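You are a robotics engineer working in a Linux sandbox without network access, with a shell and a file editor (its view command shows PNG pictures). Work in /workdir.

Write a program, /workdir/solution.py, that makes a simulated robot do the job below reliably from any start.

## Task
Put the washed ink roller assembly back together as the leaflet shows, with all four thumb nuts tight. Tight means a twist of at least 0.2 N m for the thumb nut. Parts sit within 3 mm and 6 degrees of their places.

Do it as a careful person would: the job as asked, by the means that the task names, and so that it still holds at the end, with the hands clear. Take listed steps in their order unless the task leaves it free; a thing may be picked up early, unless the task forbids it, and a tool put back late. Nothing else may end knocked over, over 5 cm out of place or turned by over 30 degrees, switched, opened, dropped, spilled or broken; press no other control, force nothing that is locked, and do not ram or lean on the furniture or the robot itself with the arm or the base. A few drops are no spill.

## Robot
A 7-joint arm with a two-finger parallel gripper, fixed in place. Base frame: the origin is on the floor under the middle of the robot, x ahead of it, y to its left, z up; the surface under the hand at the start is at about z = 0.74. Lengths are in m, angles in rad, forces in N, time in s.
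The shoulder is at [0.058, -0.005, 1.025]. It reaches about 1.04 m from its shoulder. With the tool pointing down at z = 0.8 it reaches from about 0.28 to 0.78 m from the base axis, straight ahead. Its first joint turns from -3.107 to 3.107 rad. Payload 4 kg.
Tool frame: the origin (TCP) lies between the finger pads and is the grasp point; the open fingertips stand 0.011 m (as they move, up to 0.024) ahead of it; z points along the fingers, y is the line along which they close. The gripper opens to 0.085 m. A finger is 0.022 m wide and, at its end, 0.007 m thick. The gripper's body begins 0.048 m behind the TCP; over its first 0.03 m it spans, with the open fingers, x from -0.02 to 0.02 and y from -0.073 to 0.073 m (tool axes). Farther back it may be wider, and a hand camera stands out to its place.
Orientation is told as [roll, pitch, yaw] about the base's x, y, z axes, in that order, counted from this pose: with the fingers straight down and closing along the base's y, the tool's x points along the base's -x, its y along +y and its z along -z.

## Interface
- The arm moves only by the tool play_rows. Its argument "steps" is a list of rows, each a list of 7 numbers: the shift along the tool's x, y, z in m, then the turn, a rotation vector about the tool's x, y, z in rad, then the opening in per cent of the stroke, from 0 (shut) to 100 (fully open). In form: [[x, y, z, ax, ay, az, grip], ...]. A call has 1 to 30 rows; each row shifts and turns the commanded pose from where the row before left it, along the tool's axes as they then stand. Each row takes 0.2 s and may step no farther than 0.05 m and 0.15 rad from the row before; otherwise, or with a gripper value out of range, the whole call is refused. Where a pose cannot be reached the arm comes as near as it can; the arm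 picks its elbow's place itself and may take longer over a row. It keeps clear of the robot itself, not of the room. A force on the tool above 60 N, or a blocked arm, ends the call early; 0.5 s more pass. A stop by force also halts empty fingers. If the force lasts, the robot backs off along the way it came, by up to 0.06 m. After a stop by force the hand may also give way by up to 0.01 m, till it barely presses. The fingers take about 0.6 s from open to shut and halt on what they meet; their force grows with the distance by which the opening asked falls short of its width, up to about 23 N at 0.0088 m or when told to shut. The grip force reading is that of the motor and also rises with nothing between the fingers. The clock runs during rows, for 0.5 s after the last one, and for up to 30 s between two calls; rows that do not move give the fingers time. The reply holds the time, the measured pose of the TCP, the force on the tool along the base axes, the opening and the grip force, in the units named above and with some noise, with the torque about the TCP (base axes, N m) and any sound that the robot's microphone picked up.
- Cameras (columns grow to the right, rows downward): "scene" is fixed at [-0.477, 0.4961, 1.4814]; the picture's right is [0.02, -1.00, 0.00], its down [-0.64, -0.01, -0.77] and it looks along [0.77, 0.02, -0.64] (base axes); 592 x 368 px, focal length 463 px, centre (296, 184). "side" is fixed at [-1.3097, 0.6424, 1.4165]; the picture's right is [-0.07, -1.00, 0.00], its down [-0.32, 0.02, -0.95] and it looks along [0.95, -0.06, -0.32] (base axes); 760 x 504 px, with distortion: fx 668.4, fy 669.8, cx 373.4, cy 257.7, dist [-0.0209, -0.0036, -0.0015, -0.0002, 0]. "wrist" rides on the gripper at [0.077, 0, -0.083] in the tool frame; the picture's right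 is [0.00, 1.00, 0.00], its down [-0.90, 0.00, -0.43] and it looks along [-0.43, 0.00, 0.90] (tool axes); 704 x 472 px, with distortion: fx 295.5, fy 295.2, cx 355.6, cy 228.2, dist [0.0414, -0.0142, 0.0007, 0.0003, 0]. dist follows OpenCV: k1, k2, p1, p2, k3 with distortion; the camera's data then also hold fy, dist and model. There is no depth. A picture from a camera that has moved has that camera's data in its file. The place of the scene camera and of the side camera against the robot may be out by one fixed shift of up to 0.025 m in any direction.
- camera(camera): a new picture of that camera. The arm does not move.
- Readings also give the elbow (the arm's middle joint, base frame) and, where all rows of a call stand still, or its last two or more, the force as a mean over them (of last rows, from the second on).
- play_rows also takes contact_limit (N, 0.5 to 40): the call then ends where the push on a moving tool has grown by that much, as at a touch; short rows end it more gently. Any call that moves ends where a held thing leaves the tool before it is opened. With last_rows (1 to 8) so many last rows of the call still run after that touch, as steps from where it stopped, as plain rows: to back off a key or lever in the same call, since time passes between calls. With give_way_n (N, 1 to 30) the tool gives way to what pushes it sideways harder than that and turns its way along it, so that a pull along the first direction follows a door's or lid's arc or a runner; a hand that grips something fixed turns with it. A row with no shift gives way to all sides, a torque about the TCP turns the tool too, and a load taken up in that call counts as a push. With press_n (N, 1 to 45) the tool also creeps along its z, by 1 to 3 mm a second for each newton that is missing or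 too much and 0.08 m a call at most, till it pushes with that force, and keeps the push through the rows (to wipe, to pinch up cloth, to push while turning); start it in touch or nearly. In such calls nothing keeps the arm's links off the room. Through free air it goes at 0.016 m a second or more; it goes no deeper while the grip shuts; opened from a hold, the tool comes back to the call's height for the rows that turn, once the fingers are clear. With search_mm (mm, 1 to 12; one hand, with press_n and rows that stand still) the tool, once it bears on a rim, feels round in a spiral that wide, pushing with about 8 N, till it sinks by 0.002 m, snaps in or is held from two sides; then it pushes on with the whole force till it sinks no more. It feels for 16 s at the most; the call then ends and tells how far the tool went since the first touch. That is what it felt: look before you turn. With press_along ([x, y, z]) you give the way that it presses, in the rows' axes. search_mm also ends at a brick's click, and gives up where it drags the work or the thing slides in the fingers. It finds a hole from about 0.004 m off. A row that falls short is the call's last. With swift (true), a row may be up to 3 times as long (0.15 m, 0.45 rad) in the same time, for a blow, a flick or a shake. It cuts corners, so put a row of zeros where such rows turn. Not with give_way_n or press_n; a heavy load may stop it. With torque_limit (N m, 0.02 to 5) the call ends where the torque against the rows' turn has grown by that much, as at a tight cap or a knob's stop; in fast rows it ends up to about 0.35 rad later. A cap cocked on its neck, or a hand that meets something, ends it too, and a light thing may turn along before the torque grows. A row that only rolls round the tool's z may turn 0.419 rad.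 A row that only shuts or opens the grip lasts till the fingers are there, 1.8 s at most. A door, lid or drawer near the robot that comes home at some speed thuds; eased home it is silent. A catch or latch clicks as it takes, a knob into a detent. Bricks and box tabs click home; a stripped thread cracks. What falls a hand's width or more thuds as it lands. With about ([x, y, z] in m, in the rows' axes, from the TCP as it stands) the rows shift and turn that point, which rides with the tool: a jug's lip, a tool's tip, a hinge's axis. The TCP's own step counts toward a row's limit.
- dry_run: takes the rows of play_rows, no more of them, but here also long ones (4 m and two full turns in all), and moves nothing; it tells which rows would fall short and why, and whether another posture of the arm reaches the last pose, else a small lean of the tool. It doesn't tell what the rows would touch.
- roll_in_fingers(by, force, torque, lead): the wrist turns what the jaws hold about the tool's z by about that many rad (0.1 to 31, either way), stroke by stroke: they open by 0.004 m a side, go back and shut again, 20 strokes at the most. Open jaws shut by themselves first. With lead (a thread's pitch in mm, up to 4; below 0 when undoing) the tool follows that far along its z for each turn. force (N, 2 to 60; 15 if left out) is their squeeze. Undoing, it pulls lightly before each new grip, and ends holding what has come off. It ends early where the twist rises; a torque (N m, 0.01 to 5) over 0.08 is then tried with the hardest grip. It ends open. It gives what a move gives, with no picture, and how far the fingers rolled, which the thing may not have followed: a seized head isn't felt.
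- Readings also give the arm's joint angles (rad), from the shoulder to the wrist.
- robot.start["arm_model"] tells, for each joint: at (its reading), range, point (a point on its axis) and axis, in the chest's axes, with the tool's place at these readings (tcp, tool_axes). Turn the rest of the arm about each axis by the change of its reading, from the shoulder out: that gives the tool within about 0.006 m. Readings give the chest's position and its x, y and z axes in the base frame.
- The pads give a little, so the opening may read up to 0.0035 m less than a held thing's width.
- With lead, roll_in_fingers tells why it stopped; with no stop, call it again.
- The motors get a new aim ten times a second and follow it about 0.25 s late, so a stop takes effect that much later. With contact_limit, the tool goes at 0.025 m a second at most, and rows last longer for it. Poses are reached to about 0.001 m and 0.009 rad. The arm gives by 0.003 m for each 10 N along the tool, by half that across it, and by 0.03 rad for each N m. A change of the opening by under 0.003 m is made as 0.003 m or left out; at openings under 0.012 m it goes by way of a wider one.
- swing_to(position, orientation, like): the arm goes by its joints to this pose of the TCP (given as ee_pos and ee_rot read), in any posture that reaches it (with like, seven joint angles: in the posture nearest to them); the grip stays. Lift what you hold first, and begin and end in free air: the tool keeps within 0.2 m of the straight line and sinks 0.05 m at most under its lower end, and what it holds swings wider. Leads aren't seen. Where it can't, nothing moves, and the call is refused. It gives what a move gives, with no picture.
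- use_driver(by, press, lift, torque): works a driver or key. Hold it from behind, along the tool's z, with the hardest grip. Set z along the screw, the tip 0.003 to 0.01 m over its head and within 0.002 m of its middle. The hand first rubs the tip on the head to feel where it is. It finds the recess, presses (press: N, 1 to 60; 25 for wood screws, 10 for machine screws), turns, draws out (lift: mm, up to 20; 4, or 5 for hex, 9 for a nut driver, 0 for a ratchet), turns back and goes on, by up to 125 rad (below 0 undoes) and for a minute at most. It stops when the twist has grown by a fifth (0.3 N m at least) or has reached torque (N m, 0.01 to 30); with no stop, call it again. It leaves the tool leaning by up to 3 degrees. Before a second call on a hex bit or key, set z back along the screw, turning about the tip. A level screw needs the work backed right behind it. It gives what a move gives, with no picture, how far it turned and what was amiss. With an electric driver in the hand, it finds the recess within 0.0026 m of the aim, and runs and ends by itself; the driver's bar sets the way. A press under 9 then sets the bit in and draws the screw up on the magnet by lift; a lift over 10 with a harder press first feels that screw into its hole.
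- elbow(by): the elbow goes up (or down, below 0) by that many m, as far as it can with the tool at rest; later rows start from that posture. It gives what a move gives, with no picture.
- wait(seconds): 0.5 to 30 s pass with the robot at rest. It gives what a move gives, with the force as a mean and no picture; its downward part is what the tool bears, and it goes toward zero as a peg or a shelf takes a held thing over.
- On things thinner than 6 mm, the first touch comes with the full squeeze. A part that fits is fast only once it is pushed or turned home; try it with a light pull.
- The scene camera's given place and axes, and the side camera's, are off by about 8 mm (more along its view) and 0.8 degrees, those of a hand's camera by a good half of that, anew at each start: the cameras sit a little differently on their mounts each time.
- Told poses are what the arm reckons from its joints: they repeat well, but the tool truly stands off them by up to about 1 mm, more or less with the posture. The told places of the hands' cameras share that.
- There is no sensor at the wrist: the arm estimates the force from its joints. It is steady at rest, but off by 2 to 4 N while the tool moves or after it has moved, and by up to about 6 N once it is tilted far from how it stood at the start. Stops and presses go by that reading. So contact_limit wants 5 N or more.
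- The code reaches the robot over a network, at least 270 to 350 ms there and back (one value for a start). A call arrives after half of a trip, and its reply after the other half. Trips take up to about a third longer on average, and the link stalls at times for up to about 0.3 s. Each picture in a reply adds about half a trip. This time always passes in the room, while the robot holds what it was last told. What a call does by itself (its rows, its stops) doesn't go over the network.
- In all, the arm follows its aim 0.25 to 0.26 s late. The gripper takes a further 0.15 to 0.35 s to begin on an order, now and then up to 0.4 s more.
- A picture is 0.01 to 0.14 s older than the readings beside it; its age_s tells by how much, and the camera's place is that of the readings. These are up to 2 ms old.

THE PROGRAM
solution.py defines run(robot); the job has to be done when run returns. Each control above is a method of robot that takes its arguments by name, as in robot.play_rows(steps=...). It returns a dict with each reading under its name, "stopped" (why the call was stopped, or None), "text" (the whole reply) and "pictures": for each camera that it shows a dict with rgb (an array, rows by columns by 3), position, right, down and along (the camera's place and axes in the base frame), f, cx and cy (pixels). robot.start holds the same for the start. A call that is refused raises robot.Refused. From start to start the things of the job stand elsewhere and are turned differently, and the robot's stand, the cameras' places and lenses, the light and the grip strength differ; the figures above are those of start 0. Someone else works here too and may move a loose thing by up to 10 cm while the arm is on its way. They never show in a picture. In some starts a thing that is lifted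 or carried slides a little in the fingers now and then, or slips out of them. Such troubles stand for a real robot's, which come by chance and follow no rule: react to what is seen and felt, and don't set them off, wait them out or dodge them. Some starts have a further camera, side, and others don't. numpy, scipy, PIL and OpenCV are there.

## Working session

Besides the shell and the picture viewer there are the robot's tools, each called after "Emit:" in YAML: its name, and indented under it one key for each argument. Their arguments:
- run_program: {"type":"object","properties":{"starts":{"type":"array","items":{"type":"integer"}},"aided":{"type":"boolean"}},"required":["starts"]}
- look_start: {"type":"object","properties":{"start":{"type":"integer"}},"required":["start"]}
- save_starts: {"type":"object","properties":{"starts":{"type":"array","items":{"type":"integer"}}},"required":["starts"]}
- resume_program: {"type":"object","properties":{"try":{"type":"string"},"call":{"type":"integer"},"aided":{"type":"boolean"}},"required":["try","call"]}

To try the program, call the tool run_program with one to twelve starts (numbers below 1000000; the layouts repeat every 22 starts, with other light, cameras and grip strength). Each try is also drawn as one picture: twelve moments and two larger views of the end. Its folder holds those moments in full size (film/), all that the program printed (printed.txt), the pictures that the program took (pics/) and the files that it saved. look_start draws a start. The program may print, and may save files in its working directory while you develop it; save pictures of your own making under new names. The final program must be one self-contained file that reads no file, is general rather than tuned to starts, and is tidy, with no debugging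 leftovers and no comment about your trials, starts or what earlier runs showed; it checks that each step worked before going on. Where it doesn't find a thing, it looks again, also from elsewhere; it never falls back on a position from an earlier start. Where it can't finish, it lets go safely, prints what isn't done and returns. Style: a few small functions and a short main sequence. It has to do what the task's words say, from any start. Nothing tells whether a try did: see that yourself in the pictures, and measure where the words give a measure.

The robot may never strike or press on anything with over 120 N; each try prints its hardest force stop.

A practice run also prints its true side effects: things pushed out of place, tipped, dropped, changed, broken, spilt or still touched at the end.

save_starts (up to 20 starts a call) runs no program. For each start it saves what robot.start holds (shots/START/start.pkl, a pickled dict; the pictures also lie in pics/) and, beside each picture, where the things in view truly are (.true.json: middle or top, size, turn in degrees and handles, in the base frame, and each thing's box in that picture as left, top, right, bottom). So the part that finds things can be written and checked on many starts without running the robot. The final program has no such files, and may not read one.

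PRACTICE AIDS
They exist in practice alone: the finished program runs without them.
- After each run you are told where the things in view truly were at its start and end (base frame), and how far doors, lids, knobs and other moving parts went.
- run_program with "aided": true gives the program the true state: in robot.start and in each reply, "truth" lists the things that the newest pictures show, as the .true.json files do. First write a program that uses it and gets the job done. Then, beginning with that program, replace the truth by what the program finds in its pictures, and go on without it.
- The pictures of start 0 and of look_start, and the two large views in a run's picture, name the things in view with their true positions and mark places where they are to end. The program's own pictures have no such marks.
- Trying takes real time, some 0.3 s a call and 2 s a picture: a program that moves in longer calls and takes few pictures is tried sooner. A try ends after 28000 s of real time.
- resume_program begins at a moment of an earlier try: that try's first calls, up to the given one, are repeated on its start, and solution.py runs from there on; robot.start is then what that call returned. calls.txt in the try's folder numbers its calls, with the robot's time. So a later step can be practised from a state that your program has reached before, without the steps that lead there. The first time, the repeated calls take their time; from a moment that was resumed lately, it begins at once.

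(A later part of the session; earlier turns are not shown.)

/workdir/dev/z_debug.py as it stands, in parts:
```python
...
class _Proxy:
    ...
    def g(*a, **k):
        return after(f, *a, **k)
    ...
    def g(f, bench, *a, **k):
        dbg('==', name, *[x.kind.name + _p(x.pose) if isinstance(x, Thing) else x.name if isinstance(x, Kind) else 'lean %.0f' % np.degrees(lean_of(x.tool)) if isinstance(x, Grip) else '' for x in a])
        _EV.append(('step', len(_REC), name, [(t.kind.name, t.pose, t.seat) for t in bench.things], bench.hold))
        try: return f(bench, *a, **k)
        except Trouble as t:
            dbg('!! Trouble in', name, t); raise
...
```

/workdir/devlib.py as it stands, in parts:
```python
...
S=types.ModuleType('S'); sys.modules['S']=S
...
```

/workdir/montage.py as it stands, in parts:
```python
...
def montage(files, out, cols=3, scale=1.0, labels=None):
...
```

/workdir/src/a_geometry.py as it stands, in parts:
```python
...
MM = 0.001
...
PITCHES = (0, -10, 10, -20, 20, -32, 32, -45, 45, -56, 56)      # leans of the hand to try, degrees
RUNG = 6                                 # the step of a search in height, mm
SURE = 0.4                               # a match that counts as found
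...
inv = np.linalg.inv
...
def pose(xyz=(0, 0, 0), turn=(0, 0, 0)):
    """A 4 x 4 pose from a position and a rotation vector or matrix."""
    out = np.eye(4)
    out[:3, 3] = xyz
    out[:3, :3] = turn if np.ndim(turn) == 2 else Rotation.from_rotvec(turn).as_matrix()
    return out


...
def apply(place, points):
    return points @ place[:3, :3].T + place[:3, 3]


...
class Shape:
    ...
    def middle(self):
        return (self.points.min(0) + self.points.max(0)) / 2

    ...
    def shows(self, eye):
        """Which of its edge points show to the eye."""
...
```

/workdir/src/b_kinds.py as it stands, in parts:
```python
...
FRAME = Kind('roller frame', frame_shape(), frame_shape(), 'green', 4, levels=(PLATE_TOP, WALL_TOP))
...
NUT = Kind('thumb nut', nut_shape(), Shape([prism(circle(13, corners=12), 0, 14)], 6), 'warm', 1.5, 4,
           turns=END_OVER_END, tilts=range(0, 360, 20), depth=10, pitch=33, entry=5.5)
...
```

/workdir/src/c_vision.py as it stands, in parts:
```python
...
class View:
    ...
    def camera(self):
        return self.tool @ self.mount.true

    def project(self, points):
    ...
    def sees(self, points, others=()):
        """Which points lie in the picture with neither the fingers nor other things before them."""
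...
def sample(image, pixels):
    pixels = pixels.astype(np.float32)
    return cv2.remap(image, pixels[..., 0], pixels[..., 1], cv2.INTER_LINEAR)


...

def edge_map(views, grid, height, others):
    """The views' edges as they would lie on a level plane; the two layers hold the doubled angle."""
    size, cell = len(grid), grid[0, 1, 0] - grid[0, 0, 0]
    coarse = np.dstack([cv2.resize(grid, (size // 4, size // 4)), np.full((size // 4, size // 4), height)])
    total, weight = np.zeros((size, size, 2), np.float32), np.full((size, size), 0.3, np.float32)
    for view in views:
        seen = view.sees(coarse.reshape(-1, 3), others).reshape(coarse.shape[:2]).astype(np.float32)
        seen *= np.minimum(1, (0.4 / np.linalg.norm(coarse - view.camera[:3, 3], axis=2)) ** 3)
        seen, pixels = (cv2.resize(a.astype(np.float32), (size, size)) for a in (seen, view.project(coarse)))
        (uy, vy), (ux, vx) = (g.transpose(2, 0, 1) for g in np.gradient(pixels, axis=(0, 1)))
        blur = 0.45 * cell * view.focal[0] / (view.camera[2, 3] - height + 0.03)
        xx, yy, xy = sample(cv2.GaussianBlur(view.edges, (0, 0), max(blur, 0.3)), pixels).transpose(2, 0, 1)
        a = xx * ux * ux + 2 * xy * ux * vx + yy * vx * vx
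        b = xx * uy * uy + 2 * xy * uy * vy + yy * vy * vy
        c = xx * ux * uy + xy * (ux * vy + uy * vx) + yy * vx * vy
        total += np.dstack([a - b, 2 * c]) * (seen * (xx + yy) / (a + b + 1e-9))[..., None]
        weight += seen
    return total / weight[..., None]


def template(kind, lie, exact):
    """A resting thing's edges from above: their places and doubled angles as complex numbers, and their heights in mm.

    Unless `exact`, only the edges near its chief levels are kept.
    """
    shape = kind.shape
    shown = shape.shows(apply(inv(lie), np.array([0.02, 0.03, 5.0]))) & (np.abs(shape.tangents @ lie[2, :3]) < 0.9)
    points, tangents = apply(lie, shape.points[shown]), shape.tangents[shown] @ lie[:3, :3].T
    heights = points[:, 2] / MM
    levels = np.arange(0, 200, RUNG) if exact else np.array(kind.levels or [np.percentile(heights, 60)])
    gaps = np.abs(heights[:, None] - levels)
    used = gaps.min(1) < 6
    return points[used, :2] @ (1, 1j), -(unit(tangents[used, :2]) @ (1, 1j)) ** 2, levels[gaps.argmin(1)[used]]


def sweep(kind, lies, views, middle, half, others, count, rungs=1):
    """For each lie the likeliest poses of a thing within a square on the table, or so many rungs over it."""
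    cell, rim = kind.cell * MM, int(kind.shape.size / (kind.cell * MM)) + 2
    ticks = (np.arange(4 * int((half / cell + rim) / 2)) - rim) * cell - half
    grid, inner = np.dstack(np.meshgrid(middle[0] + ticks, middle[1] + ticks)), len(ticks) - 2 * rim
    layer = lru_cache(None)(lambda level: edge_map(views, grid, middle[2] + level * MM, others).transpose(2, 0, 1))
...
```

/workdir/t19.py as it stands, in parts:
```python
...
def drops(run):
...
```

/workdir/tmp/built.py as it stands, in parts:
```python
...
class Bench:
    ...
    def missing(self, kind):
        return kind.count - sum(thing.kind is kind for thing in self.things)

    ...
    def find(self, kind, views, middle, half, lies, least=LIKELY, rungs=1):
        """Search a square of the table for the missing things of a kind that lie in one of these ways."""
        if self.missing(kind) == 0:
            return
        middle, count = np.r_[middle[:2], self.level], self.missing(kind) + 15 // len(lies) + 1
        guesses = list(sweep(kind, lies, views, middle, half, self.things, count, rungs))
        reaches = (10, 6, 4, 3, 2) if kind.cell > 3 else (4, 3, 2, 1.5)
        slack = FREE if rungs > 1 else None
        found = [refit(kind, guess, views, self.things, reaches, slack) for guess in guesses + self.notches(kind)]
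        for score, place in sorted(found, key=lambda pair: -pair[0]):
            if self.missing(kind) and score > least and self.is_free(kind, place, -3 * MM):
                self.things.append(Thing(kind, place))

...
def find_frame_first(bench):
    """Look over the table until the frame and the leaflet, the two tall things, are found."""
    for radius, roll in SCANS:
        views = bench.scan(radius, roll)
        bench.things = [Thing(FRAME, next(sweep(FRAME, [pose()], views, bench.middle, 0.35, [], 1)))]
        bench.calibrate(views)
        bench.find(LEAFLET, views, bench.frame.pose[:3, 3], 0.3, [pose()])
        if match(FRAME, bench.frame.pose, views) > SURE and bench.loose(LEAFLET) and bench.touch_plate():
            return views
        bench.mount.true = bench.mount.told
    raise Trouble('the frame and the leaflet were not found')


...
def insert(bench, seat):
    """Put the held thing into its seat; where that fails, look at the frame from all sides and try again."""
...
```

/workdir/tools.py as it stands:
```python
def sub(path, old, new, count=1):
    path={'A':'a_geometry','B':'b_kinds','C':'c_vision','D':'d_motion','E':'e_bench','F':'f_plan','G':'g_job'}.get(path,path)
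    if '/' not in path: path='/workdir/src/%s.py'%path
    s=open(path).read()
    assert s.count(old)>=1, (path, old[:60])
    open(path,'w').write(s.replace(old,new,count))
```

```bash
cd /workdir; cat src/g_job.py; cat dev/z_debug.py
```

```text
# ---------------------------------------------------------------- the job

def pick(bench, thing, grip):
    """Look at a thing from close by, grip it and lift it."""
    arm, kind, before = bench.arm, thing.kind, thing.pose
    arm.aim = grip.opening
    bench.move(backed(grip.tool, HOVER))
    bench.see(thing, bench.view())
    if apart(before, thing.pose) > 6 * MM:
        raise Trouble(f'the {kind.name} has moved')
    tool = thing.pose @ inv(before) @ grip.tool
    if arm.feel(backed(tool, HOVER - 0.015), tool) < 2 * MM:
        arm.jaws(0)
        if abs(arm.opening - width_of(kind, grip.hold) + MM) < 3.5 * MM:
            bench.held, bench.hold = thing, grip.hold.copy()
            bench.hold[[0, 2], 3] += (inv(arm.tool) @ tool)[[0, 2], 3]
            arm.go(raised(arm.tool, 0.03), 0.01)
            return bench.check_hold()
        arm.jaws(grip.opening)
    arm.go(backed(tool, HOVER))
    bench.lose(thing, 'could not be gripped')


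def let_go(bench):
    bench.arm.jaws(width_of(bench.held.kind, bench.hold) + PLAY)
    bench.held = bench.hold = None


def set_down(bench, place=None):
    """Stand the held thing at a place, or at any free one, and have it looked at anew."""
    arm, thing = bench.arm, bench.held
    for lie in lies_from(thing.kind, bench.hold):
        place = free_place(bench, thing, bench.hold, lie) if place is None else place
    if place is None:
        raise Trouble(f'there is no free place for the {thing.kind.name}')
    bench.move(raised(place, 0.03) @ inv(bench.hold))
    bench.see_held(bench.view())
    tool = place @ inv(bench.hold)
    arm.feel(raised(tool, 0.015), raised(tool, -2 * MM))
    bench.check_hold()
    let_go(bench)
    arm.go(backed(arm.tool, HOVER))
    bench.forget(thing)


def fetch(bench, things):
    """Move one of these things to where it is easier to take, and stand it more upright if that can be done."""
    for thing in things:
        options = [(lie, grip) for grip in grips(bench, thing) for lie in lies_from(thing.kind, grip.hold)
                   if tilt_of(lie) < tilt_of(thing.pose) + 0.5]
        for lie, grip in sorted(options, key=lambda option: round(tilt_of(option[0]))):
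            place = free_place(bench, thing, grip.hold, lie)
            if place is not None:
                pick(bench, thing, grip)
                return set_down(bench, place)
    bench.lose(things[0], 'cannot be reached')


def take(bench, kind, seat):
    """Get a thing of this kind into the fingers, held so that it can go into the seat."""
    for _ in range(6):
        look_for(bench, kind)
        things = sorted(bench.loose(kind), key=lambda thing: apart(thing.pose, bench.frame.pose))
        toppled = [thing for thing in things if tilt_of(thing.pose) > 1]
        for thing in () if toppled else things:
            for grip in grips(bench, thing):
                if seating(bench, thing, seat, grip.hold) is not None:
                    return pick(bench, thing, grip)
        fetch(bench, toppled + things)
    raise Trouble(f'no {kind.name} can be held as its seat needs')


def aim_at(bench, seat):
    """Where in the frame the held thing is to be let go, and the tool's pose for that."""
    place = seating(bench, bench.held, seat, bench.hold)
    if place is None:
        raise Trouble(f'the {bench.held.kind.name} cannot reach its seat as it is held')
    return place, bench.frame.pose @ place @ inv(bench.hold)


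def line_up(bench, seat):
    """Carry the held thing over its seat and measure it and the frame; tell whether it may go down from here."""
    _, tool = aim_at(bench, seat)
    bench.move(raised(tool, bench.clear_height(tool) - tool[2, 3]))
    view = bench.view()
    bench.see_held(view)
    return bench.see_frame(view) and np.abs(polar(aim_at(bench, seat)[1]) - polar(tool)).max() < 0.3


def lower(bench, seat):
    """Feel the held thing down into its seat and let it go; tell whether it went in."""
    arm, thing, kind = bench.arm, bench.held, bench.held.kind
    place, tool = aim_at(bench, seat)
    beyond = 4 * MM if np.isclose(place[2, 3], seat[2, 3]) else 0
    over, end = raised(tool, seat[2, 3] - place[2, 3] + (kind.entry + 6) * MM), raised(tool, -beyond)
    short = arm.feel(raised(tool, arm.tool[2, 3] - tool[2, 3]), over, end, gentle=apart(over, end) - 3 * MM) - beyond
    bench.check_hold()
    if not bench.see_frame(bench.view()):
        return False
    if short > 2 * MM or kind.entry < 6:
        arm.play([arm.tool] * 3, press_n=10, search_mm=3, press_along=(-UP @ arm.tool[:3, :3]).tolist())
        bench.check_hold()
    if arm.tool[2, 3] - tool[2, 3] > max(2.5, kind.entry / 6) * MM:
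        return False
    let_go(bench)
    thing.seat = pose(seat[:3, 3], place[:3, :3])
    bench.place_frame(bench.frame.pose)
    return True


def insert(bench, seat):
    """Put the held thing into its seat; where that fails, look at the frame from all sides and try again."""
    for _ in range(3):
        if line_up(bench, seat) and lower(bench, seat):
            return
        bench.find_frame()
    raise Trouble(f'the {bench.held.kind.name} did not go in')


def check(bench, thing):
    """Make sure by pictures that a thing sits in its seat."""
    bench.arm.go(raised(bench.arm.tool, 0.05))
    view = bench.view()
    if not (bench.see_frame(view) and bench.sits(thing, [view])) and not bench.sits(thing, bench.find_frame()):
        bench.lose(thing, 'does not sit in its seat')


def turn_nut(arm, tools, stepwise):
    """Grip a nut, turn it and open; give the twist and the opening as read after each step, or at the end."""
    opening, readings = arm.aim, []
    arm.jaws(0)
    if arm.opening < 0.02:
        arm.jaws(opening)
        raise Trouble('the nut is not on its stud')
    for start, *part in zip(tools, tools[1:]) if stepwise else [tools]:
        arm.play(part, start)
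        readings.append((arm.reading['moment'][2], arm.opening))
    arm.jaws(opening)
    return np.array(readings).T


def tighten(bench, nut):
    """Run a nut down its stud, stroke by stroke, until the pads ride over its knurl with twist enough."""
    arm, tools, idle = bench.arm, stroke_round(bench, nut), []
    turns = np.cumsum([0] + [np.linalg.norm(rotvec(inv(a) @ b)) for a, b in zip(tools, tools[1:])]) / (2 * np.pi)
    arm.aim = 0.026 + PLAY
    bench.move(raised(tools[0], 0.03))
    if arm.feel(tools[0]) > 2 * MM:
        raise Trouble('the fingers did not get round the nut')
    travel, top = nut.seat[2, 3] - BAR_TOP * MM, nut.seat
    for done in np.arange(0, travel / MM / THREAD_LEAD + 5, turns[-1]):
        sunk = np.minimum((done + turns) * THREAD_LEAD * MM, travel)
        idle.append(arm.reading['moment'][2])
        twists, openings = turn_nut(arm, [raised(tool, -depth) for tool, depth in zip(tools, sunk)], sunk[0] == travel)
        nut.seat = raised(top, -sunk[-1])
        if np.ptp(openings) > 0.9 * MM and np.percentile(twists, 80) - np.median(idle) > TIGHT:
            return bench.place_frame(bench.frame.pose)
        back = [raised(tool, -sunk[-1]) for tool in tools[::-1]]
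        arm.play(back[1:], back[0])
    raise Trouble('the nut did not come tight')


def fit_part(bench, kind, seat):
    """Do one step of the leaflet; after any trouble, go on from what is seen then."""
    for _ in range(8):
        try:
            if bench.held is not None:
                set_down(bench)
            if bench.in_seat(kind, seat) is None:
                take(bench, kind, seat)
                insert(bench, seat)
            thing = bench.in_seat(kind, seat)
            check(bench, thing)
            if kind is NUT:
                tighten(bench, thing)
                check(bench, thing)
            return
        except Trouble as trouble:
            print(f'{trouble}; trying again')
    raise Trouble(f'the {kind.name} could not be fitted')


def leave(bench):
    """Put down what is held and take the hand away."""
    arm = bench.arm
    with suppress(Trouble):
        if bench.held is not None:
            set_down(bench)
    with suppress(Trouble):
        if bench.held is not None:
            arm.feel(raised(arm.tool, bench.level - arm.tool[2, 3]))
            let_go(bench)
        bench.move(from_polar(0.45, arm.stance[1], 1.05, 0, 0, 1.57))


def run(robot):
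    bench, steps = Bench(robot), list(STEPS)
    try:
        survey(bench)
        while steps:
            fit_part(bench, *steps[0])
            steps.pop(0)
    except Trouble as trouble:
        print(f'Stopped, as {trouble}. Not fitted: {", ".join(kind.name for kind, _ in steps)}.')
    leave(bench)


# ================================================================ development hooks
import pickle as _pickle, time as _time, os as _os, traceback as _tb, resource as _res
_LOG = open('trace.txt', 'w', buffering=1)
_REC = []
_KNOWN = {'clock', 'ee_pos', 'ee_rot', 'wrist_force', 'moment', 'opening', 'gripper_force', 'joint angles', 'elbow',
          'chest position', 'chest axes', "joints allow a turn about the tool's z of"}
_STATE = {'clock': 0.0}
def dbg(*a):
    print('   #', *a, file=_LOG)
def _p(T): return '(%.4f %.4f %.4f y%.1f)' % (*T[:3, 3], np.degrees(np.arctan2(T[1, 0], T[0, 0])))
def _d(A, B):
    D = inv(A) @ B
    return 'd(%.1f %.1f %.1f)mm (%.1f %.1f %.1f)deg' % (*D[:3, 3] * 1000, *np.degrees(rotvec(D)))
class _Proxy:
    def __init__(s, robot):
        s._r = robot; s.start = robot.start; s.Refused = robot.Refused; s.n = 0
    def __getattr__(s, name):
        f = getattr(s._r, name)
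        def call(**kw):
            s.n += 1
            opts = {k: v for k, v in kw.items() if k not in ('steps', 'position', 'orientation', 'like')}
            try: r = f(**kw)
            except s.Refused as e:
                print(s.n, name, 'REFUSED', e, file=_LOG); _REC.append((name, kw, str(e))); raise
            slim = dict(r); slim['pictures'] = {c: {k: v for k, v in p.items() if k != 'rgb'} for c, p in r.get('pictures', {}).items()}
            _REC.append((name, kw, slim))
            if 'truth' in r: _STATE['truth'] = r['truth']
            if 'ee_pos' in r:
                _STATE['clock'] = r['clock']
                extra = [l for l in r['text'].split('\n') if l.split(':')[0] not in _KNOWN and l.strip() and not l.startswith('stopped')]
                print(s.n, name, len(kw.get('steps', [])), opts or '', 't%.0f' % r['clock'], np.round(r['ee_pos'], 4), 'F', r['wrist_force'], 'Mz', r['moment'][2], 'op %.1f' % (r['opening'] * 1000),
                      'q3,7 %.2f %.2f' % (r['joint angles'][2], r['joint angles'][6]), 'elb %.2f' % r['elbow'][2], r['stopped'] or '', extra or '', file=_LOG)
            else: print(s.n, name, opts, file=_LOG)
            return r
        return call
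_find = Bench.find
def _find2(s, kind, *a, **k):
    n = len(s.things); t = _time.process_time(); out = _find(s, kind, *a, **k)
    if _time.process_time() - t > 0.05:
        dbg('find', kind.name, [(_p(x.pose), 'tilt %.0f' % np.degrees(tilt_of(x.pose)), round(match(x.kind, x.pose, a[0], s.besides(x)), 2)) for x in s.things[n:]], 'cpu %.1f' % (_time.process_time() - t))
    return out
Bench.find = _find2
_cal = Bench.calibrate
def _cal2(s, views, *a):
    _cal(s, views, *a); dbg('cal', _p(s.frame.pose), _d(s.mount.told, s.mount.true), 'match %.2f' % match(FRAME, s.frame.pose, views[-1:]))
Bench.calibrate = _cal2
_init = Bench.__init__
def _init2(s, *a):
    _init(s, *a); _STATE['bench'] = s
Bench.__init__ = _init2
def _wrap(owner, name, after):
    f = owner[name] if isinstance(owner, dict) else getattr(owner, name)
    def g(*a, **k):
        return after(f, *a, **k)
    if isinstance(owner, dict): owner[name] = g
    else: setattr(owner, name, g)
def _see(f, s, thing, view):
    before = thing.pose
    try: f(s, thing, view)
    finally: dbg('see', thing.kind.name, _p(thing.pose), _d(before, thing.pose), 'match %.2f' % match(thing.kind, thing.pose, [view], s.besides(thing)))
_wrap(Bench, 'see', _see)
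def _truth_of(s, thing):
    """true centre minus believed centre in the tool frame, and tilt"""
    tr = _STATE.get('truth')
    if not tr: return ''
    pts = thing.kind.bulk.points; c = apply(thing.pose, (pts.min(0) + pts.max(0)) / 2)
    same = [x for x in tr if x['name'] == thing.kind.name]
    if not same: return 'truth none'
    x = min(same, key=lambda x: np.linalg.norm(np.array(x['centre']) - c)); d = np.array(x['centre']) - c
    return 'TRUE base%s tool%s tilt %s' % (np.round(d * 1000, 1), np.round(d @ s.arm.tool[:3, :3] * 1000, 1), x['tilt'])
def _see_held(f, s, view):
    before = s.hold; f(s, view); h = s.hold
    dbg('held', s.held.kind.name, 'shift (%.1f %.1f %.1f)' % tuple((h[:3, 3] - before[:3, 3]) * 1000), 'turn %.1f' % np.degrees(rotvec(h @ inv(before))[1]), 'match %.2f' % match(s.held.kind, view.tool @ h, [view]), _truth_of(s, s.held))
    _EV.append(('held', len(_REC), s.held.kind.name, before, h))
_wrap(Bench, 'see_held', _see_held)
def _sits(f, s, thing, views):
    out = f(s, thing, views)
    dbg('sits', out, np.round([refit(thing.kind, raised(thing.pose, h * MM), views, s.besides(thing), (2, 1.5))[0] for h in (0, 5, 10, 20)], 2))
    return out
_wrap(Bench, 'sits', _sits)
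def _turn(f, arm, tools, stepwise):
    out = f(arm, tools, stepwise)
    if stepwise: dbg('twists', out[0].round(2).tolist(), 'ptp %.1f' % (np.ptp(out[1]) * 1000))
    return out
_wrap(globals(), 'turn_nut', _turn)
def _closer(f, s, thing):
    global refit
    old = refit; sc = []
    def spy(*a, **k):
        r = old(*a, **k); sc.append(round(r[0], 3)); return r
    refit = spy
    try: f(s, thing)
    finally: refit = old
    dbg('closer', thing.kind.name, sc, 'tilt %.0f' % np.degrees(tilt_of(thing.pose)), thing.pose[:3, 2].round(1), _truth_of(s, thing))
_wrap(globals(), 'look_closer', _closer)
def _see_frame(f, s, view):
    before = s.frame.pose
    try: return f(s, view)
    finally: dbg('frame', _p(s.frame.pose), _d(before, s.frame.pose), 'match %.2f' % match(FRAME, s.frame.pose, [view], s.besides(s.frame)), _truth_of(s, s.frame))
_wrap(Bench, 'see_frame', _see_frame)
def _check(f, s, thing):
    try: return f(s, thing)
    finally:
        dbg('checked', thing.kind.name, _truth_of(s, thing))
        _EV.append(('checked', len(_REC), s.things.index(thing) if thing in s.things else -1, [(t.kind.name, t.pose, t.seat) for t in s.things]))
_wrap(globals(), 'check', _check)
_EV = []
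def _step(name):
    def g(f, bench, *a, **k):
        dbg('==', name, *[x.kind.name + _p(x.pose) if isinstance(x, Thing) else x.name if isinstance(x, Kind) else 'lean %.0f' % np.degrees(lean_of(x.tool)) if isinstance(x, Grip) else '' for x in a])
        _EV.append(('step', len(_REC), name, [(t.kind.name, t.pose, t.seat) for t in bench.things], bench.hold))
        try: return f(bench, *a, **k)
        except Trouble as t:
            dbg('!! Trouble in', name, t); raise
    _wrap(globals(), name, g)
for _n in ('fit_part', 'pick', 'set_down', 'insert', 'tighten', 'find_again', 'leave'): _step(_n)
def _feel(f, s, *goals, **k):
    out = f(s, *goals, **k); dbg('feel short %.1f' % (out * 1000), _d(goals[-1], s.tool)); return out
_wrap(Arm, 'feel', _feel)
_run = run
def run(robot):
    try:
        _run(_Proxy(robot))
    except Exception:
        print(_tb.format_exc()[-900:]); dbg(_tb.format_exc())
    b = _STATE['bench']
    start = dict(robot.start); start['pictures'] = {c: {k: v for k, v in p.items() if k != 'rgb'} for c, p in start['pictures'].items()}
    _pickle.dump(dict(start=start, calls=_REC, events=_EV, mount=inv(b.mount.told) @ b.mount.true, fixed=True, level=b.level, things=[(t.kind.name, t.pose, t.seat) for t in b.things]), open('rec.pkl', 'wb'))
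    print('things %d clock %.0f cpu %.0f rss %d' % (len(b.things), _STATE['clock'], _time.process_time(), _res.getrusage(0).ru_maxrss // 1024))
```

```bash
cd /workdir; cat t19.py t20.py devlib.py; cat t17.py; cat dev/x_drop2.py; ls runs 2>/dev/null | tail -40; ls
```

```text
from devlib import *
def drops(run):
    R=rec(run); out=[]; seen=[]
    for e in R['events']:
        if e[0]!='drop': continue
        _,a,b,name,last,things=e
        V=list(views(run,only=range(a+1,b+1)).values()); T=mk_things(run,things)
        known=[t.pose[:2,3] for t in T if t.kind.name==name]
        cand={tuple(x['centre']):x for v in V for x in (v.truth or []) if x['name']==name}.values()
        cand=[x for x in cand if all(np.linalg.norm(np.array(x['centre'][:2])-k)>0.008 for k in known) and all(np.linalg.norm(np.array(x['centre'])-k)>0.004 for k in seen)]
        x=min(cand,key=lambda x:np.linalg.norm(np.array(x['centre'][:2])-last[:2,3])) if cand else None
        if x: seen.append(np.array(x['centre']))
        out.append((run,b,K[name],last,T,V,x))
    return out
RUNS=['018_start%d'%s for s in (0,1,2,3,5,7)]
if __name__=='__main__':
    ims=[];lab=[]
    for run in RUNS:
        for _,n,k,last,T,V,x in drops(run):
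            F=next(t for t in T if t.kind is S.FRAME).pose
            if x is None: print(run[4:],n,k.name,'no truth'); continue
            c=np.array(x['centre']); print(run[4:],n,k.name[:6],'from',(S.apply(S.inv(F),last[:3,3])[:2]*1000).round(),'at',(S.apply(S.inv(F),c)*1000).round(),'d%.0f'%(np.linalg.norm(c[:2]-last[:2,3])*1000),'tilt',x['tilt'],len(V))
            v=max(V,key=lambda v:v.sees(c[None]+[0,0,.012],T)[0]-np.linalg.norm(v.project(c[None])[0]-v.centre)/400); p=v.project(c[None])[0].astype(int)
            im=cv2.copyMakeBorder(v.rgb[...,::-1],200,200,200,200,0)[p[1]+140:p[1]+260,p[0]+140:p[0]+260]
            ims.append(cv2.resize(im[::-1,::-1],(200,200))); lab.append('%s/%d'%(run[9:],n))
    montage(ims,'tmp/a.png',7,1,lab)
from t19 import *
from t5 import bench_of
def mask(V,things):
    for v in V:
        m=np.ones(v.image.shape[:2],np.float32)
        for t in things:
            sh=t.kind.shape; i=S.visible_edges(v,sh,t.pose,[o for o in things if o is not t])
            if not len(i): continue
            a,b=(v.project(S.apply(t.pose,sh.points[i]+k*0.002*sh.tangents[i])) for k in (-1,1))
            cv2.polylines(m,np.stack([a,b],1).round().astype(np.int32),False,0,4)
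        v.edges=v.edges*m[...,None]
for run in sys.argv[2:]:
    extra=[]
    for _,n,k,last,T,V,x in drops('018_start'+run):
        if x is None: continue
        b=bench_of('018_start'+run); b.things=T+extra; n0=len(b.things); b.missing=lambda kind: int(len(b.things)==n0); c=np.array(x['centre']); out=[]
        if sys.argv[1]=='m': mask(V,b.things)
        for lies,rungs,half in ((k.lies,1,.16),([k.resting(*t) for t in S.product(k.rolls,k.tilts)],8,.12)):
            t0=time.time(); b.things=b.things[:n0]; b.find(k,V,last[:3,3],half,lies,0.2,rungs)
            if len(b.things)>n0:
                t=b.things[-1]; out.append('%.2f err%4.0f tilt%4.0f t%.0f'%(S.match(k,t.pose,V,b.things[:n0]),1000*np.linalg.norm(S.apply(t.pose,k.bulk.middle)-c),np.degrees(S.tilt_of(t.pose)),time.time()-t0))
            else: out.append('none')
        print(run,n,k.name[:6],'tilt%4d z%3.0f'%(x['tilt'],(c[2]-b.level)*1000),' | '.join(out),flush=True)
        if len(b.things)>n0 and np.linalg.norm(S.apply(b.things[-1].pose,k.bulk.middle)-c)<.006: extra.append(b.things[-1])
import os
os.environ.setdefault('OMP_NUM_THREADS','1'); os.environ.setdefault('OPENBLAS_NUM_THREADS','1')
import glob,pickle,time,types,sys,numpy as np,cv2
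from montage import montage
import truth
def build():
    return ''.join(open(f).read() for f in sorted(glob.glob('/workdir/src/*.py')))
S=types.ModuleType('S'); sys.modules['S']=S
open('/workdir/tmp/built.py','w').write(build())
exec(compile(build(),'/workdir/tmp/built.py','exec'),S.__dict__)
def toolpose(r): return S.pose(r['ee_pos'],S.Rotation.from_euler('xyz',r['ee_rot']).as_matrix()@S.FINGERS_DOWN)
def oldviews(run,mount=None):
    mount=np.eye(4) if mount is None else mount; out={}
    for n,r in pickle.load(open(f'/workdir/runs/{run}/log.pkl','rb')):
        if 'wrist' in r['pictures']:
            out[n]=S.View(r['pictures']['wrist'],mount,toolpose(r['last']),r['last']['opening']); out[n].rgb=r['pictures']['wrist']['rgb']
    return out
def overlay(v,things,s=1,hand=False,crop=None):
    im=cv2.resize(np.clip(v.image,0,255).astype(np.uint8)[...,::-1],None,fx=s,fy=s,interpolation=cv2.INTER_CUBIC).copy()
    allp=[]
    for t in things:
        i=S.visible_edges(v,t.kind.shape,t.pose,[o for o in things if o is not t])
        P=v.project(S.apply(t.pose,t.kind.shape.points[i])); allp.append(P)
        for p in (P+.5)*s-.5: cv2.circle(im,(int(p[0]*8),int(p[1]*8)),5,(0,0,255),-1,cv2.LINE_AA,3)
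    if hand:
        g=np.mgrid[0:472:4,0:704:4].reshape(2,-1).T[:,::-1]
        d=np.c_[cv2.undistortPoints(g[:,None].astype(float),np.array([[v.focal[0],0,v.centre[0]],[0,v.focal[1],v.centre[1]],[0,0,1]]),v.lens)[:,0],np.ones(len(g))]
        for p in g[~v.sees(S.apply(v.camera,d*0.5))]: cv2.circle(im,(int(p[0]*s),int(p[1]*s)),0,(0,255,0),-1)
    if crop is not None and len(allp[0]):
        lo=np.maximum((allp[0].min(0)-crop)*s,0).astype(int); hi=((allp[0].max(0)+crop)*s).astype(int); im=im[lo[1]:hi[1],lo[0]:hi[0]]
    return im[::-1,::-1].copy()
def yaw(T): return np.degrees(np.arctan2(T[1,0],T[0,0]))
K={k.name:k for k in S.KINDS}
import functools
@functools.lru_cache(None)
def rec(run):
    return pickle.load(open(glob.glob(f'/workdir/runs/{run}*/rec.pkl')[0] if '*' in run else f'/workdir/runs/{run}/rec.pkl','rb'))
def views(run,mount=None,only=None):
    R=rec(run); mount=mount_of(run) if mount is None else mount; out={}; last=R['start']
    for n,(name,kw,r) in enumerate(R['calls'],1):
        if isinstance(r,str): continue
        if 'ee_pos' in r: last=r
        if name=='camera' and kw['camera']=='wrist' and (only is None or n in only):
            p=dict(r['pictures']['wrist']); p['rgb']=cv2.imread(picfiles(run)[n])[...,::-1]
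            out[n]=S.View(p,mount,last['opening']); out[n].rgb=p['rgb']; out[n].truth=r.get('truth')
    return out
def mount_of(run):
    R=rec(run); m=S.Mount(R['start']['pictures']['wrist'],toolpose(R['start'])); m.true=m.told@R['mount']; return m
def mk_things(run,lst):
    sh=np.eye(4) if rec(run).get('fixed') else mount_of(run).shift
    sh=S.pose(sh[:3,3]*(1,1,0))
    return [S.Thing(K[n],sh@p,s) for n,p,s in lst]
def things_of(run): return mk_things(run,rec(run)['things'])
def show(run,ns,out='/workdir/tmp/a.png',cols=3,scale=.75):
    montage([cv2.imread(picfiles(run)[n])[::-1,::-1].copy() for n in ns],out,cols,scale,list(ns))

import functools
@functools.lru_cache(None)
def picfiles(run):
    fs=sorted(glob.glob(f'/workdir/runs/{run}/pics/*_wrist.png'),key=lambda f:int(os.path.basename(f).split('_')[0]))[1:]
    ns=[n for n,(name,kw,r) in enumerate(rec(run)['calls'],1) if name=='camera' and kw['camera']=='wrist']
    return dict(zip(ns,fs))
from t5 import *
rng=np.random.default_rng(1)
names=sys.argv[1].split(','); 
for run in sys.argv[2:]:
  for name in names:
    kind=next(k for k in S.KINDS if k.name.startswith(name)); seat=next(s for k,s in S.STEPS if k is kind)
    for li,lie in enumerate(kind.lies):
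        if li==0: continue
        b=bench_of(run); log=[]; fake(b,log); t=b.loose(kind)[rng.integers(len(b.loose(kind)))]
        for _ in range(100):
            p=S.pose(np.r_[t.pose[:2,3]+rng.normal(0,.03,2),b.level],(0,0,rng.uniform(0,6.3)))@lie
            if b.is_free(kind,p,0.001,t): break
        t.pose=p; t0=time.time()
        try: S.take(b,kind,seat); res='ok'
        except S.Trouble as e: res='FAIL '+str(e)
        print(run,name,li,'r%.2f'%S.polar(p)[0],res,' '.join(log)[:170],'t%.0f'%(time.time()-t0),flush=True)
def _drop_test(robot):
    bench = Bench(robot); arm = bench.arm
    rng = np.random.default_rng(int(abs(robot.start['pictures']['wrist']['f']) * 1000))
    survey(bench)
    n = {0: 0, 1: 1, 2: 0, 3: 7, 4: 13, 5: 1}[_MODE[round(robot.start['ee_pos'][0], 1), round(robot.start['ee_pos'][1], 1)]]
    for kind, seat in STEPS[:n]: fit_part(bench, kind, seat)
    order = {0: (PAN, BRONZE, NYLON, BAR, BRONZE, NUT, NUT), 1: (BRONZE, NYLON, BRONZE, NYLON, BRONZE, BAR, NUT), 7: (BAR, NUT, BAR, NUT, RUBBER, COPPER), 13: (NUT,) * 3}[n]
    for kind in order:
        seat = next(s for k, s in STEPS if k is kind)
        try:
            take(bench, kind, seat); thing = bench.held
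            place, tool = aim_at(bench, seat)
            spot = np.array([rng.uniform(-.1, .1), rng.choice([-1, 1]) * rng.choice([.075, .07, .08, .04, .01]), 0])
            spot = apply(bench.frame.pose, spot) - (bench.frame.pose @ place)[:3, 3]
            tool = pose((*spot[:2], bench.clear_height(tool) - tool[2, 3])) @ tool
            bench.move(tool); let_go(bench); arm.go(raised(arm.tool, 0.02)); bench.forget(thing); bench.lost = None; arm.aim = STROKE
            first = len(_REC)
            list(bench.look_at(np.r_[thing.pose[:2, 3], bench.level], 0.28, (2.2, 0.75, -0.75, -2.2)))
            _EV.append(('drop', first, len(_REC), kind.name, thing.pose, [(t.kind.name, t.pose, t.seat) for t in bench.things]))
        except Trouble as trouble: print(kind.name, 'trouble', trouble)
_MODE = {(0.4, 0.1): 0, (0.5, 0.3): 1, (0.4, 0.2): 2, (0.3, 0.4): 3, (0.4, 0.3): 4, (0.3, 0.3): 5}
_run = _drop_test
007_start13
007_start2
007_start20
007_start6
008_start25
008_start6
009_start44
009_start57
009_start64
010_start44
010_start50
010_start57
010_start64
011_start26
011_start33
011_start44
011_start50
011_start57
011_start64
012_start57
013_start57
014_start57
015_start57
016_start1
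016_start16
016_start8
017_start66
017_start67
017_start69
017_start71
017_start73
017_start75
017_start76
017_start78
018_start0
018_start1
018_start2
018_start3
018_start5
018_start7
dev
devlib.py
lib0.py
m1.py
m2.py
m3.py
meas.py
mk.py
mkres.py
montage.py
pics
runs
shots
solution.py
src
src_v1
src_v2
src_v3
start0
t1.py
t10.py
t11.py
t12.py
t13.py
t14.py
t15.py
t16.py
t17.py
t18.py
t19.py
t2.py
t20.py
t3.py
t4.py
t5.py
t6.py
t7.py
t8.py
t9.py
tmp
tools.py
tr.sh
truth.py
```

```bash
cd /workdir; cat > tmp/e1.py <<'EOF'
import sys; sys.path.insert(0,'/workdir')
from tools import sub
s=open('/workdir/src/c_vision.py').read()
i=s.index('def edge_map(')
s=s[:i]+'''def edge_map(views, grid, height, others):
    """The views' edges as they would lie on a level plane, with one layer for each of the slants."""
    size, cell = len(grid), grid[0, 1, 0] - grid[0, 0, 0]
    coarse = np.dstack([cv2.resize(grid, (size // 4, size // 4)), np.full((size // 4, size // 4), height)])
    total, weight = np.zeros((size, size, 2), np.float32), np.full((size, size), 0.3, np.float32)
    for view in views:
        seen = view.sees(coarse.reshape(-1, 3), others).reshape(coarse.shape[:2]).astype(np.float32)
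        seen *= np.minimum(1, (0.4 / np.linalg.norm(coarse - view.camera[:3, 3], axis=2)) ** 3)
        seen, pixels = (cv2.resize(a.astype(np.float32), (size, size)) for a in (seen, view.project(coarse)))
        (uy, vy), (ux, vx) = (g.transpose(2, 0, 1) for g in np.gradient(pixels, axis=(0, 1)))
        blur = 0.45 * cell * view.focal[0] / (view.camera[2, 3] - height + 0.03)
        xx, yy, xy = sample(cv2.GaussianBlur(view.edges, (0, 0), max(blur, 0.3)), pixels).transpose(2, 0, 1)
        a = xx * ux * ux + 2 * xy * ux * vx + yy * vx * vx
        b = xx * uy * uy + 2 * xy * uy * vy + yy * vy * vy
        c = xx * ux * uy + xy * (ux * vy + uy * vx) + yy * vx * vy
        total += np.dstack([b - a, -2 * c]) * (seen * (xx + yy) / (a + b + 1e-9))[..., None]
        weight += seen
    doubled = np.arange(SLANTS) * 2 * np.pi / SLANTS
    layers = (total * 50 / weight[..., None]) @ np.float32([np.cos(doubled), np.sin(doubled)])
    return layers.round().astype(np.int16).transpose(2, 0, 1)


def template(kind, lie, exact):
    """A resting thing's edges from above: their places as complex numbers, their slants, and their heights in mm.

    Unless `exact`, only the edges near its chief levels are kept.
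    """
    shape = kind.shape
    shown = shape.shows(apply(inv(lie), np.array([0.02, 0.03, 5.0]))) & (np.abs(shape.tangents @ lie[2, :3]) < 0.9)
    points, tangents = apply(lie, shape.points[shown]), shape.tangents[shown] @ lie[:3, :3].T
    heights = points[:, 2] / MM
    levels = np.arange(0, 200, RUNG) if exact else np.array(kind.levels or [np.percentile(heights, 60)])
    gaps = np.abs(heights[:, None] - levels)
    used = np.flatnonzero(gaps.min(1) < 6)[::2 if exact else 1]
    return points[used, :2] @ (1, 1j), np.angle(tangents[used, :2] @ (1, 1j)), levels[gaps.argmin(1)[used]]


def sweep(kind, lies, views, middle, half, others, count, rungs=1):
    """The likeliest poses of a thing within a square on the table, or so many rungs over it, the best first."""
    cell, rim = kind.cell * MM, int(kind.shape.size / (kind.cell * MM)) + 2
    ticks = (np.arange(4 * int((half / cell + rim) / 2)) - rim) * cell - half
    grid, inner = np.dstack(np.meshgrid(middle[0] + ticks, middle[1] + ticks)), len(ticks) - 2 * rim
    layer = lru_cache(None)(lambda level: edge_map(views, grid, middle[2] + level * MM, others))
    ladder = lru_cache(None)(lambda level: np.stack([layer(level + RUNG * k) for k in range(rungs)], axis=1))
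    found = []
    for lie in lies:
        spots, slants, levels = template(kind, lie, rungs > 1)
        turns = 1 if kind is NUT and abs(lie[2, 2]) > 0.99 else int(2 * np.abs(spots).max() / cell) + 4
        yaws = np.arctan2(middle[1], middle[0]) + (np.arange(turns) / turns - 0.5) * np.pi
        scores = np.zeros((turns, rungs, inner, inner), np.int16)
        for yaw, score in zip(yaws, scores):
            cells = np.round(spots * np.exp(1j * yaw) / cell) + rim * (1 + 1j)
            layers = np.round((slants + yaw) * SLANTS / np.pi) % SLANTS
            for x, y, slant, level in zip(*np.int64([cells.real, cells.imag, layers]).tolist(), levels):
                score += ladder(level)[slant, :, y:y + inner, x:x + inner]
        top = scores.max(axis=(0, 1))
        peaks = np.argwhere((top == cv2.dilate(top, np.ones((9, 9)))) & (top > 0.3 * top.max()))
        for y, x in peaks[np.argsort(-top[tuple(peaks.T)])[:count // len(lies) + 2]]:
            turn, rung = divmod(scores[..., y, x].argmax(), rungs)
            place = pose((*grid[y + rim, x + rim], middle[2] + rung * RUNG * MM), (0, 0, yaws[turn])) @ lie
            found.append((top[y, x] / (len(spots) + 10), place))
    return [place for _, place in sorted(found, key=lambda pair: -pair[0])[:count]]
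'''
open('/workdir/src/c_vision.py','w').write(s)
sub('A',"RUNG = 6 ","SLANTS = 12                              # how many directions of edges a search tells apart\nRUNG = 6 ")
sub('E',"middle, count = np.r_[middle[:2], self.level], self.missing(kind) + 15 // len(lies) + 1\n        guesses = list(sweep(kind, lies, views, middle, half, self.things, count, rungs))",
 "middle, count = np.r_[middle[:2], self.level], 20 if len(lies) == 1 else 40\n        guesses = sweep(kind, lies, views, middle, half, self.things, count, rungs)")
sub('E',"next(sweep(FRAME, [pose()], views, bench.middle, 0.35, [], 1))","*sweep(FRAME, [pose()], views, bench.middle, 0.35, [], 1)")
EOF
python tmp/e1.py; (timeout 500 python t20.py n 0 > tmp/s1.txt &) ; timeout 500 python t20.py m 0 > tmp/s2.txt; cat tmp/s1.txt tmp/s2.txt
```

```text
0 44 drip p tilt 138 z 25 none | 0.50 err   2 tilt  42 t61
0 69 nylon  tilt  90 z 13 0.47 err   0 tilt  90 t3 | 0.47 err   0 tilt  90 t94
0 86 keeper tilt   0 z 19 none | 0.63 err   0 tilt   0 t27
0 103 bronze tilt  90 z 16 none | none
0 119 thumb  tilt 166 z 24 none | 0.58 err   0 tilt 165 t5
0 135 thumb  tilt 169 z 31 0.31 err 153 tilt   0 t1 | 0.60 err   1 tilt 169 t5
0 44 drip p tilt 138 z 25 none | 0.44 err   2 tilt  42 t66
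0 69 nylon  tilt  90 z 13 0.47 err   0 tilt  90 t3 | 0.47 err   0 tilt  90 t96
0 86 keeper tilt   0 z 19 0.27 err 168 tilt  50 t3 | 0.55 err   0 tilt   0 t23
0 103 bronze tilt  90 z 16 none | none
0 119 thumb  tilt 166 z 24 none | 0.41 err   0 tilt 165 t5
0 135 thumb  tilt 169 z 31 none | 0.36 err   1 tilt 167 t6
```

```bash
cd /workdir; cat > tmp/e1.py <<'EOF'
import sys; sys.path.insert(0,'/workdir')
from tools import sub
sub('C',"    cell, rim = kind.cell * MM, int(kind.shape.size / (kind.cell * MM)) + 2\n","    cell = kind.cell * MM * (1 if rungs == 1 else 1.5)\n    rim = int(kind.shape.size / cell) + 2\n")
EOF
python tmp/e1.py; (timeout 570 python t20.py n 0 1 5 > tmp/s1.txt &) ; timeout 570 python t20.py n 2 3 7 > tmp/s2.txt; cat tmp/s1.txt tmp/s2.txt
```

```text
0 44 drip p tilt 138 z 25 none | 0.50 err   2 tilt  42 t18
0 69 nylon  tilt  90 z 13 0.47 err   0 tilt  90 t3 | 0.48 err   0 tilt  90 t27
0 86 keeper tilt   0 z 19 none | 0.63 err   0 tilt   1 t10
0 103 bronze tilt  90 z 16 none | none
0 119 thumb  tilt 166 z 24 none | 0.48 err   2 tilt  23 t2
0 135 thumb  tilt 169 z 31 0.31 err 153 tilt   0 t2 | 0.60 err   1 tilt 169 t3
1 56 bronze tilt  72 z 18 0.30 err   7 tilt  90 t3 | 0.40 err   1 tilt 110 t28
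1 72 nylon  tilt  81 z 21 none | 0.59 err   1 tilt  81 t26
1 88 bronze tilt   0 z 32 none | none
1 104 nylon  tilt  81 z 28 none | 0.36 err 116 tilt  90 t27
1 120 bronze tilt  90 z 27 none | 0.51 err   1 tilt  91 t29
1 137 keeper tilt 157 z 31 none | 0.25 err  15 tilt  12 t9
5 315 thumb  tilt 180 z  7 0.58 err   1 tilt 180 t1 | 0.63 err   2 tilt 179 t3
5 348 thumb  tilt   0 z 21 none | 0.71 err   1 tilt   4 t3
2 43 drip p tilt 180 z  8 0.48 err   2 tilt   0 t2 | 0.56 err   3 tilt 177 t17
2 59 bronze tilt  90 z 13 0.51 err   0 tilt  90 t4 | 0.51 err   0 tilt  90 t30
2 75 nylon  tilt  90 z  9 0.51 err   1 tilt  90 t4 | 0.58 err   1 tilt  90 t27
2 91 keeper tilt   7 z 19 0.22 err 104 tilt  50 t3 | 0.39 err  93 tilt  59 t9
2 134 thumb  tilt 180 z 21 0.36 err 142 tilt   0 t2 | 0.68 err 142 tilt  37 t3
3 166 keeper tilt 100 z 19 none | 0.35 err   1 tilt  28 t10
3 182 thumb  tilt   0 z  7 0.72 err   1 tilt   0 t2 | 0.73 err   1 tilt   1 t3
3 198 keeper tilt  90 z  9 0.72 err   1 tilt  90 t3 | 0.74 err   1 tilt  90 t9
3 214 thumb  tilt  62 z 11 0.25 err   6 tilt   0 t2 | 0.26 err   4 tilt 117 t3
3 230 rubber tilt  41 z 79 none | 0.69 err   1 tilt  41 t3
7 56 bronze tilt  90 z 13 0.60 err   1 tilt  90 t4 | 0.60 err   1 tilt  90 t30
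7 72 nylon  tilt  36 z 25 0.26 err 133 tilt  90 t5 | 0.23 err 120 tilt 116 t31
7 88 bronze tilt  90 z  9 0.63 err   1 tilt  90 t4 | 0.63 err   1 tilt  90 t30
7 105 nylon  tilt  90 z 13 0.67 err 118 tilt  90 t4 | 0.66 err 118 tilt  91 t27
7 121 bronze tilt  90 z 27 none | 0.33 err  18 tilt  93 t28
7 137 keeper tilt   0 z 19 0.25 err  97 tilt  50 t2 | 0.65 err   1 tilt   4 t9
7 153 thumb  tilt   0 z 21 none | 0.76 err   1 tilt   1 t3
```

```bash
cd /workdir; cat > t21.py <<'EOF'
from t19 import *
want=[tuple(map(int,a.split('/'))) for a in sys.argv[1:]]
ims=[];lab=[]
for r,nn in want:
    for _,n,k,last,T,V,x in drops('018_start%d'%r):
        if n!=nn: continue
        c=np.array(x['centre']); F=next(t for t in T if t.kind is S.FRAME).pose
        print(r,n,k.name,'d%.0f'%(np.linalg.norm(c[:2]-last[:2,3])*1000),(S.apply(S.inv(F),c)*1000).round(),x['tilt'],len(V))
        for v in V:
            p=v.project(c[None])[0].astype(int)
            im=cv2.copyMakeBorder(v.rgb[...,::-1],300,300,300,300,0)[p[1]+230:p[1]+370,p[0]+230:p[0]+370]
            ims.append(cv2.resize(im[::-1,::-1],(210,210))); lab.append('%d/%d'%(r,n))
        while len(ims)%4: ims.append(np.zeros_like(ims[0])); lab.append('')
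montage(ims,'tmp/a.png',8,1,lab)
EOF
python t21.py 0/103 1/88 1/104 1/137 2/91 2/134 3/166 3/214 7/72 7/121
```

```text
0 103 bronze bearing d71 [  44. -140.   16.] 90 4
1 88 bronze bearing d1 [-99. -70.  32.] 0 4
1 104 nylon bearing d49 [ 23. -97.  28.] 81 4
1 137 keeper bar d65 [-108.   -5.   31.] 157 4
2 91 keeper bar d19 [ 42. -72.  19.] 7 4
2 134 thumb nut d24 [38. 11. 21.] 180 4
3 166 keeper bar d58 [ -1. -95.  19.] 100 4
3 214 thumb nut d50 [ 20. -92.  11.] 62 4
7 72 nylon bearing d15 [ 16. -90.  25.] 36 4
7 121 bronze bearing d41 [21.  8. 27.] 90 4
```

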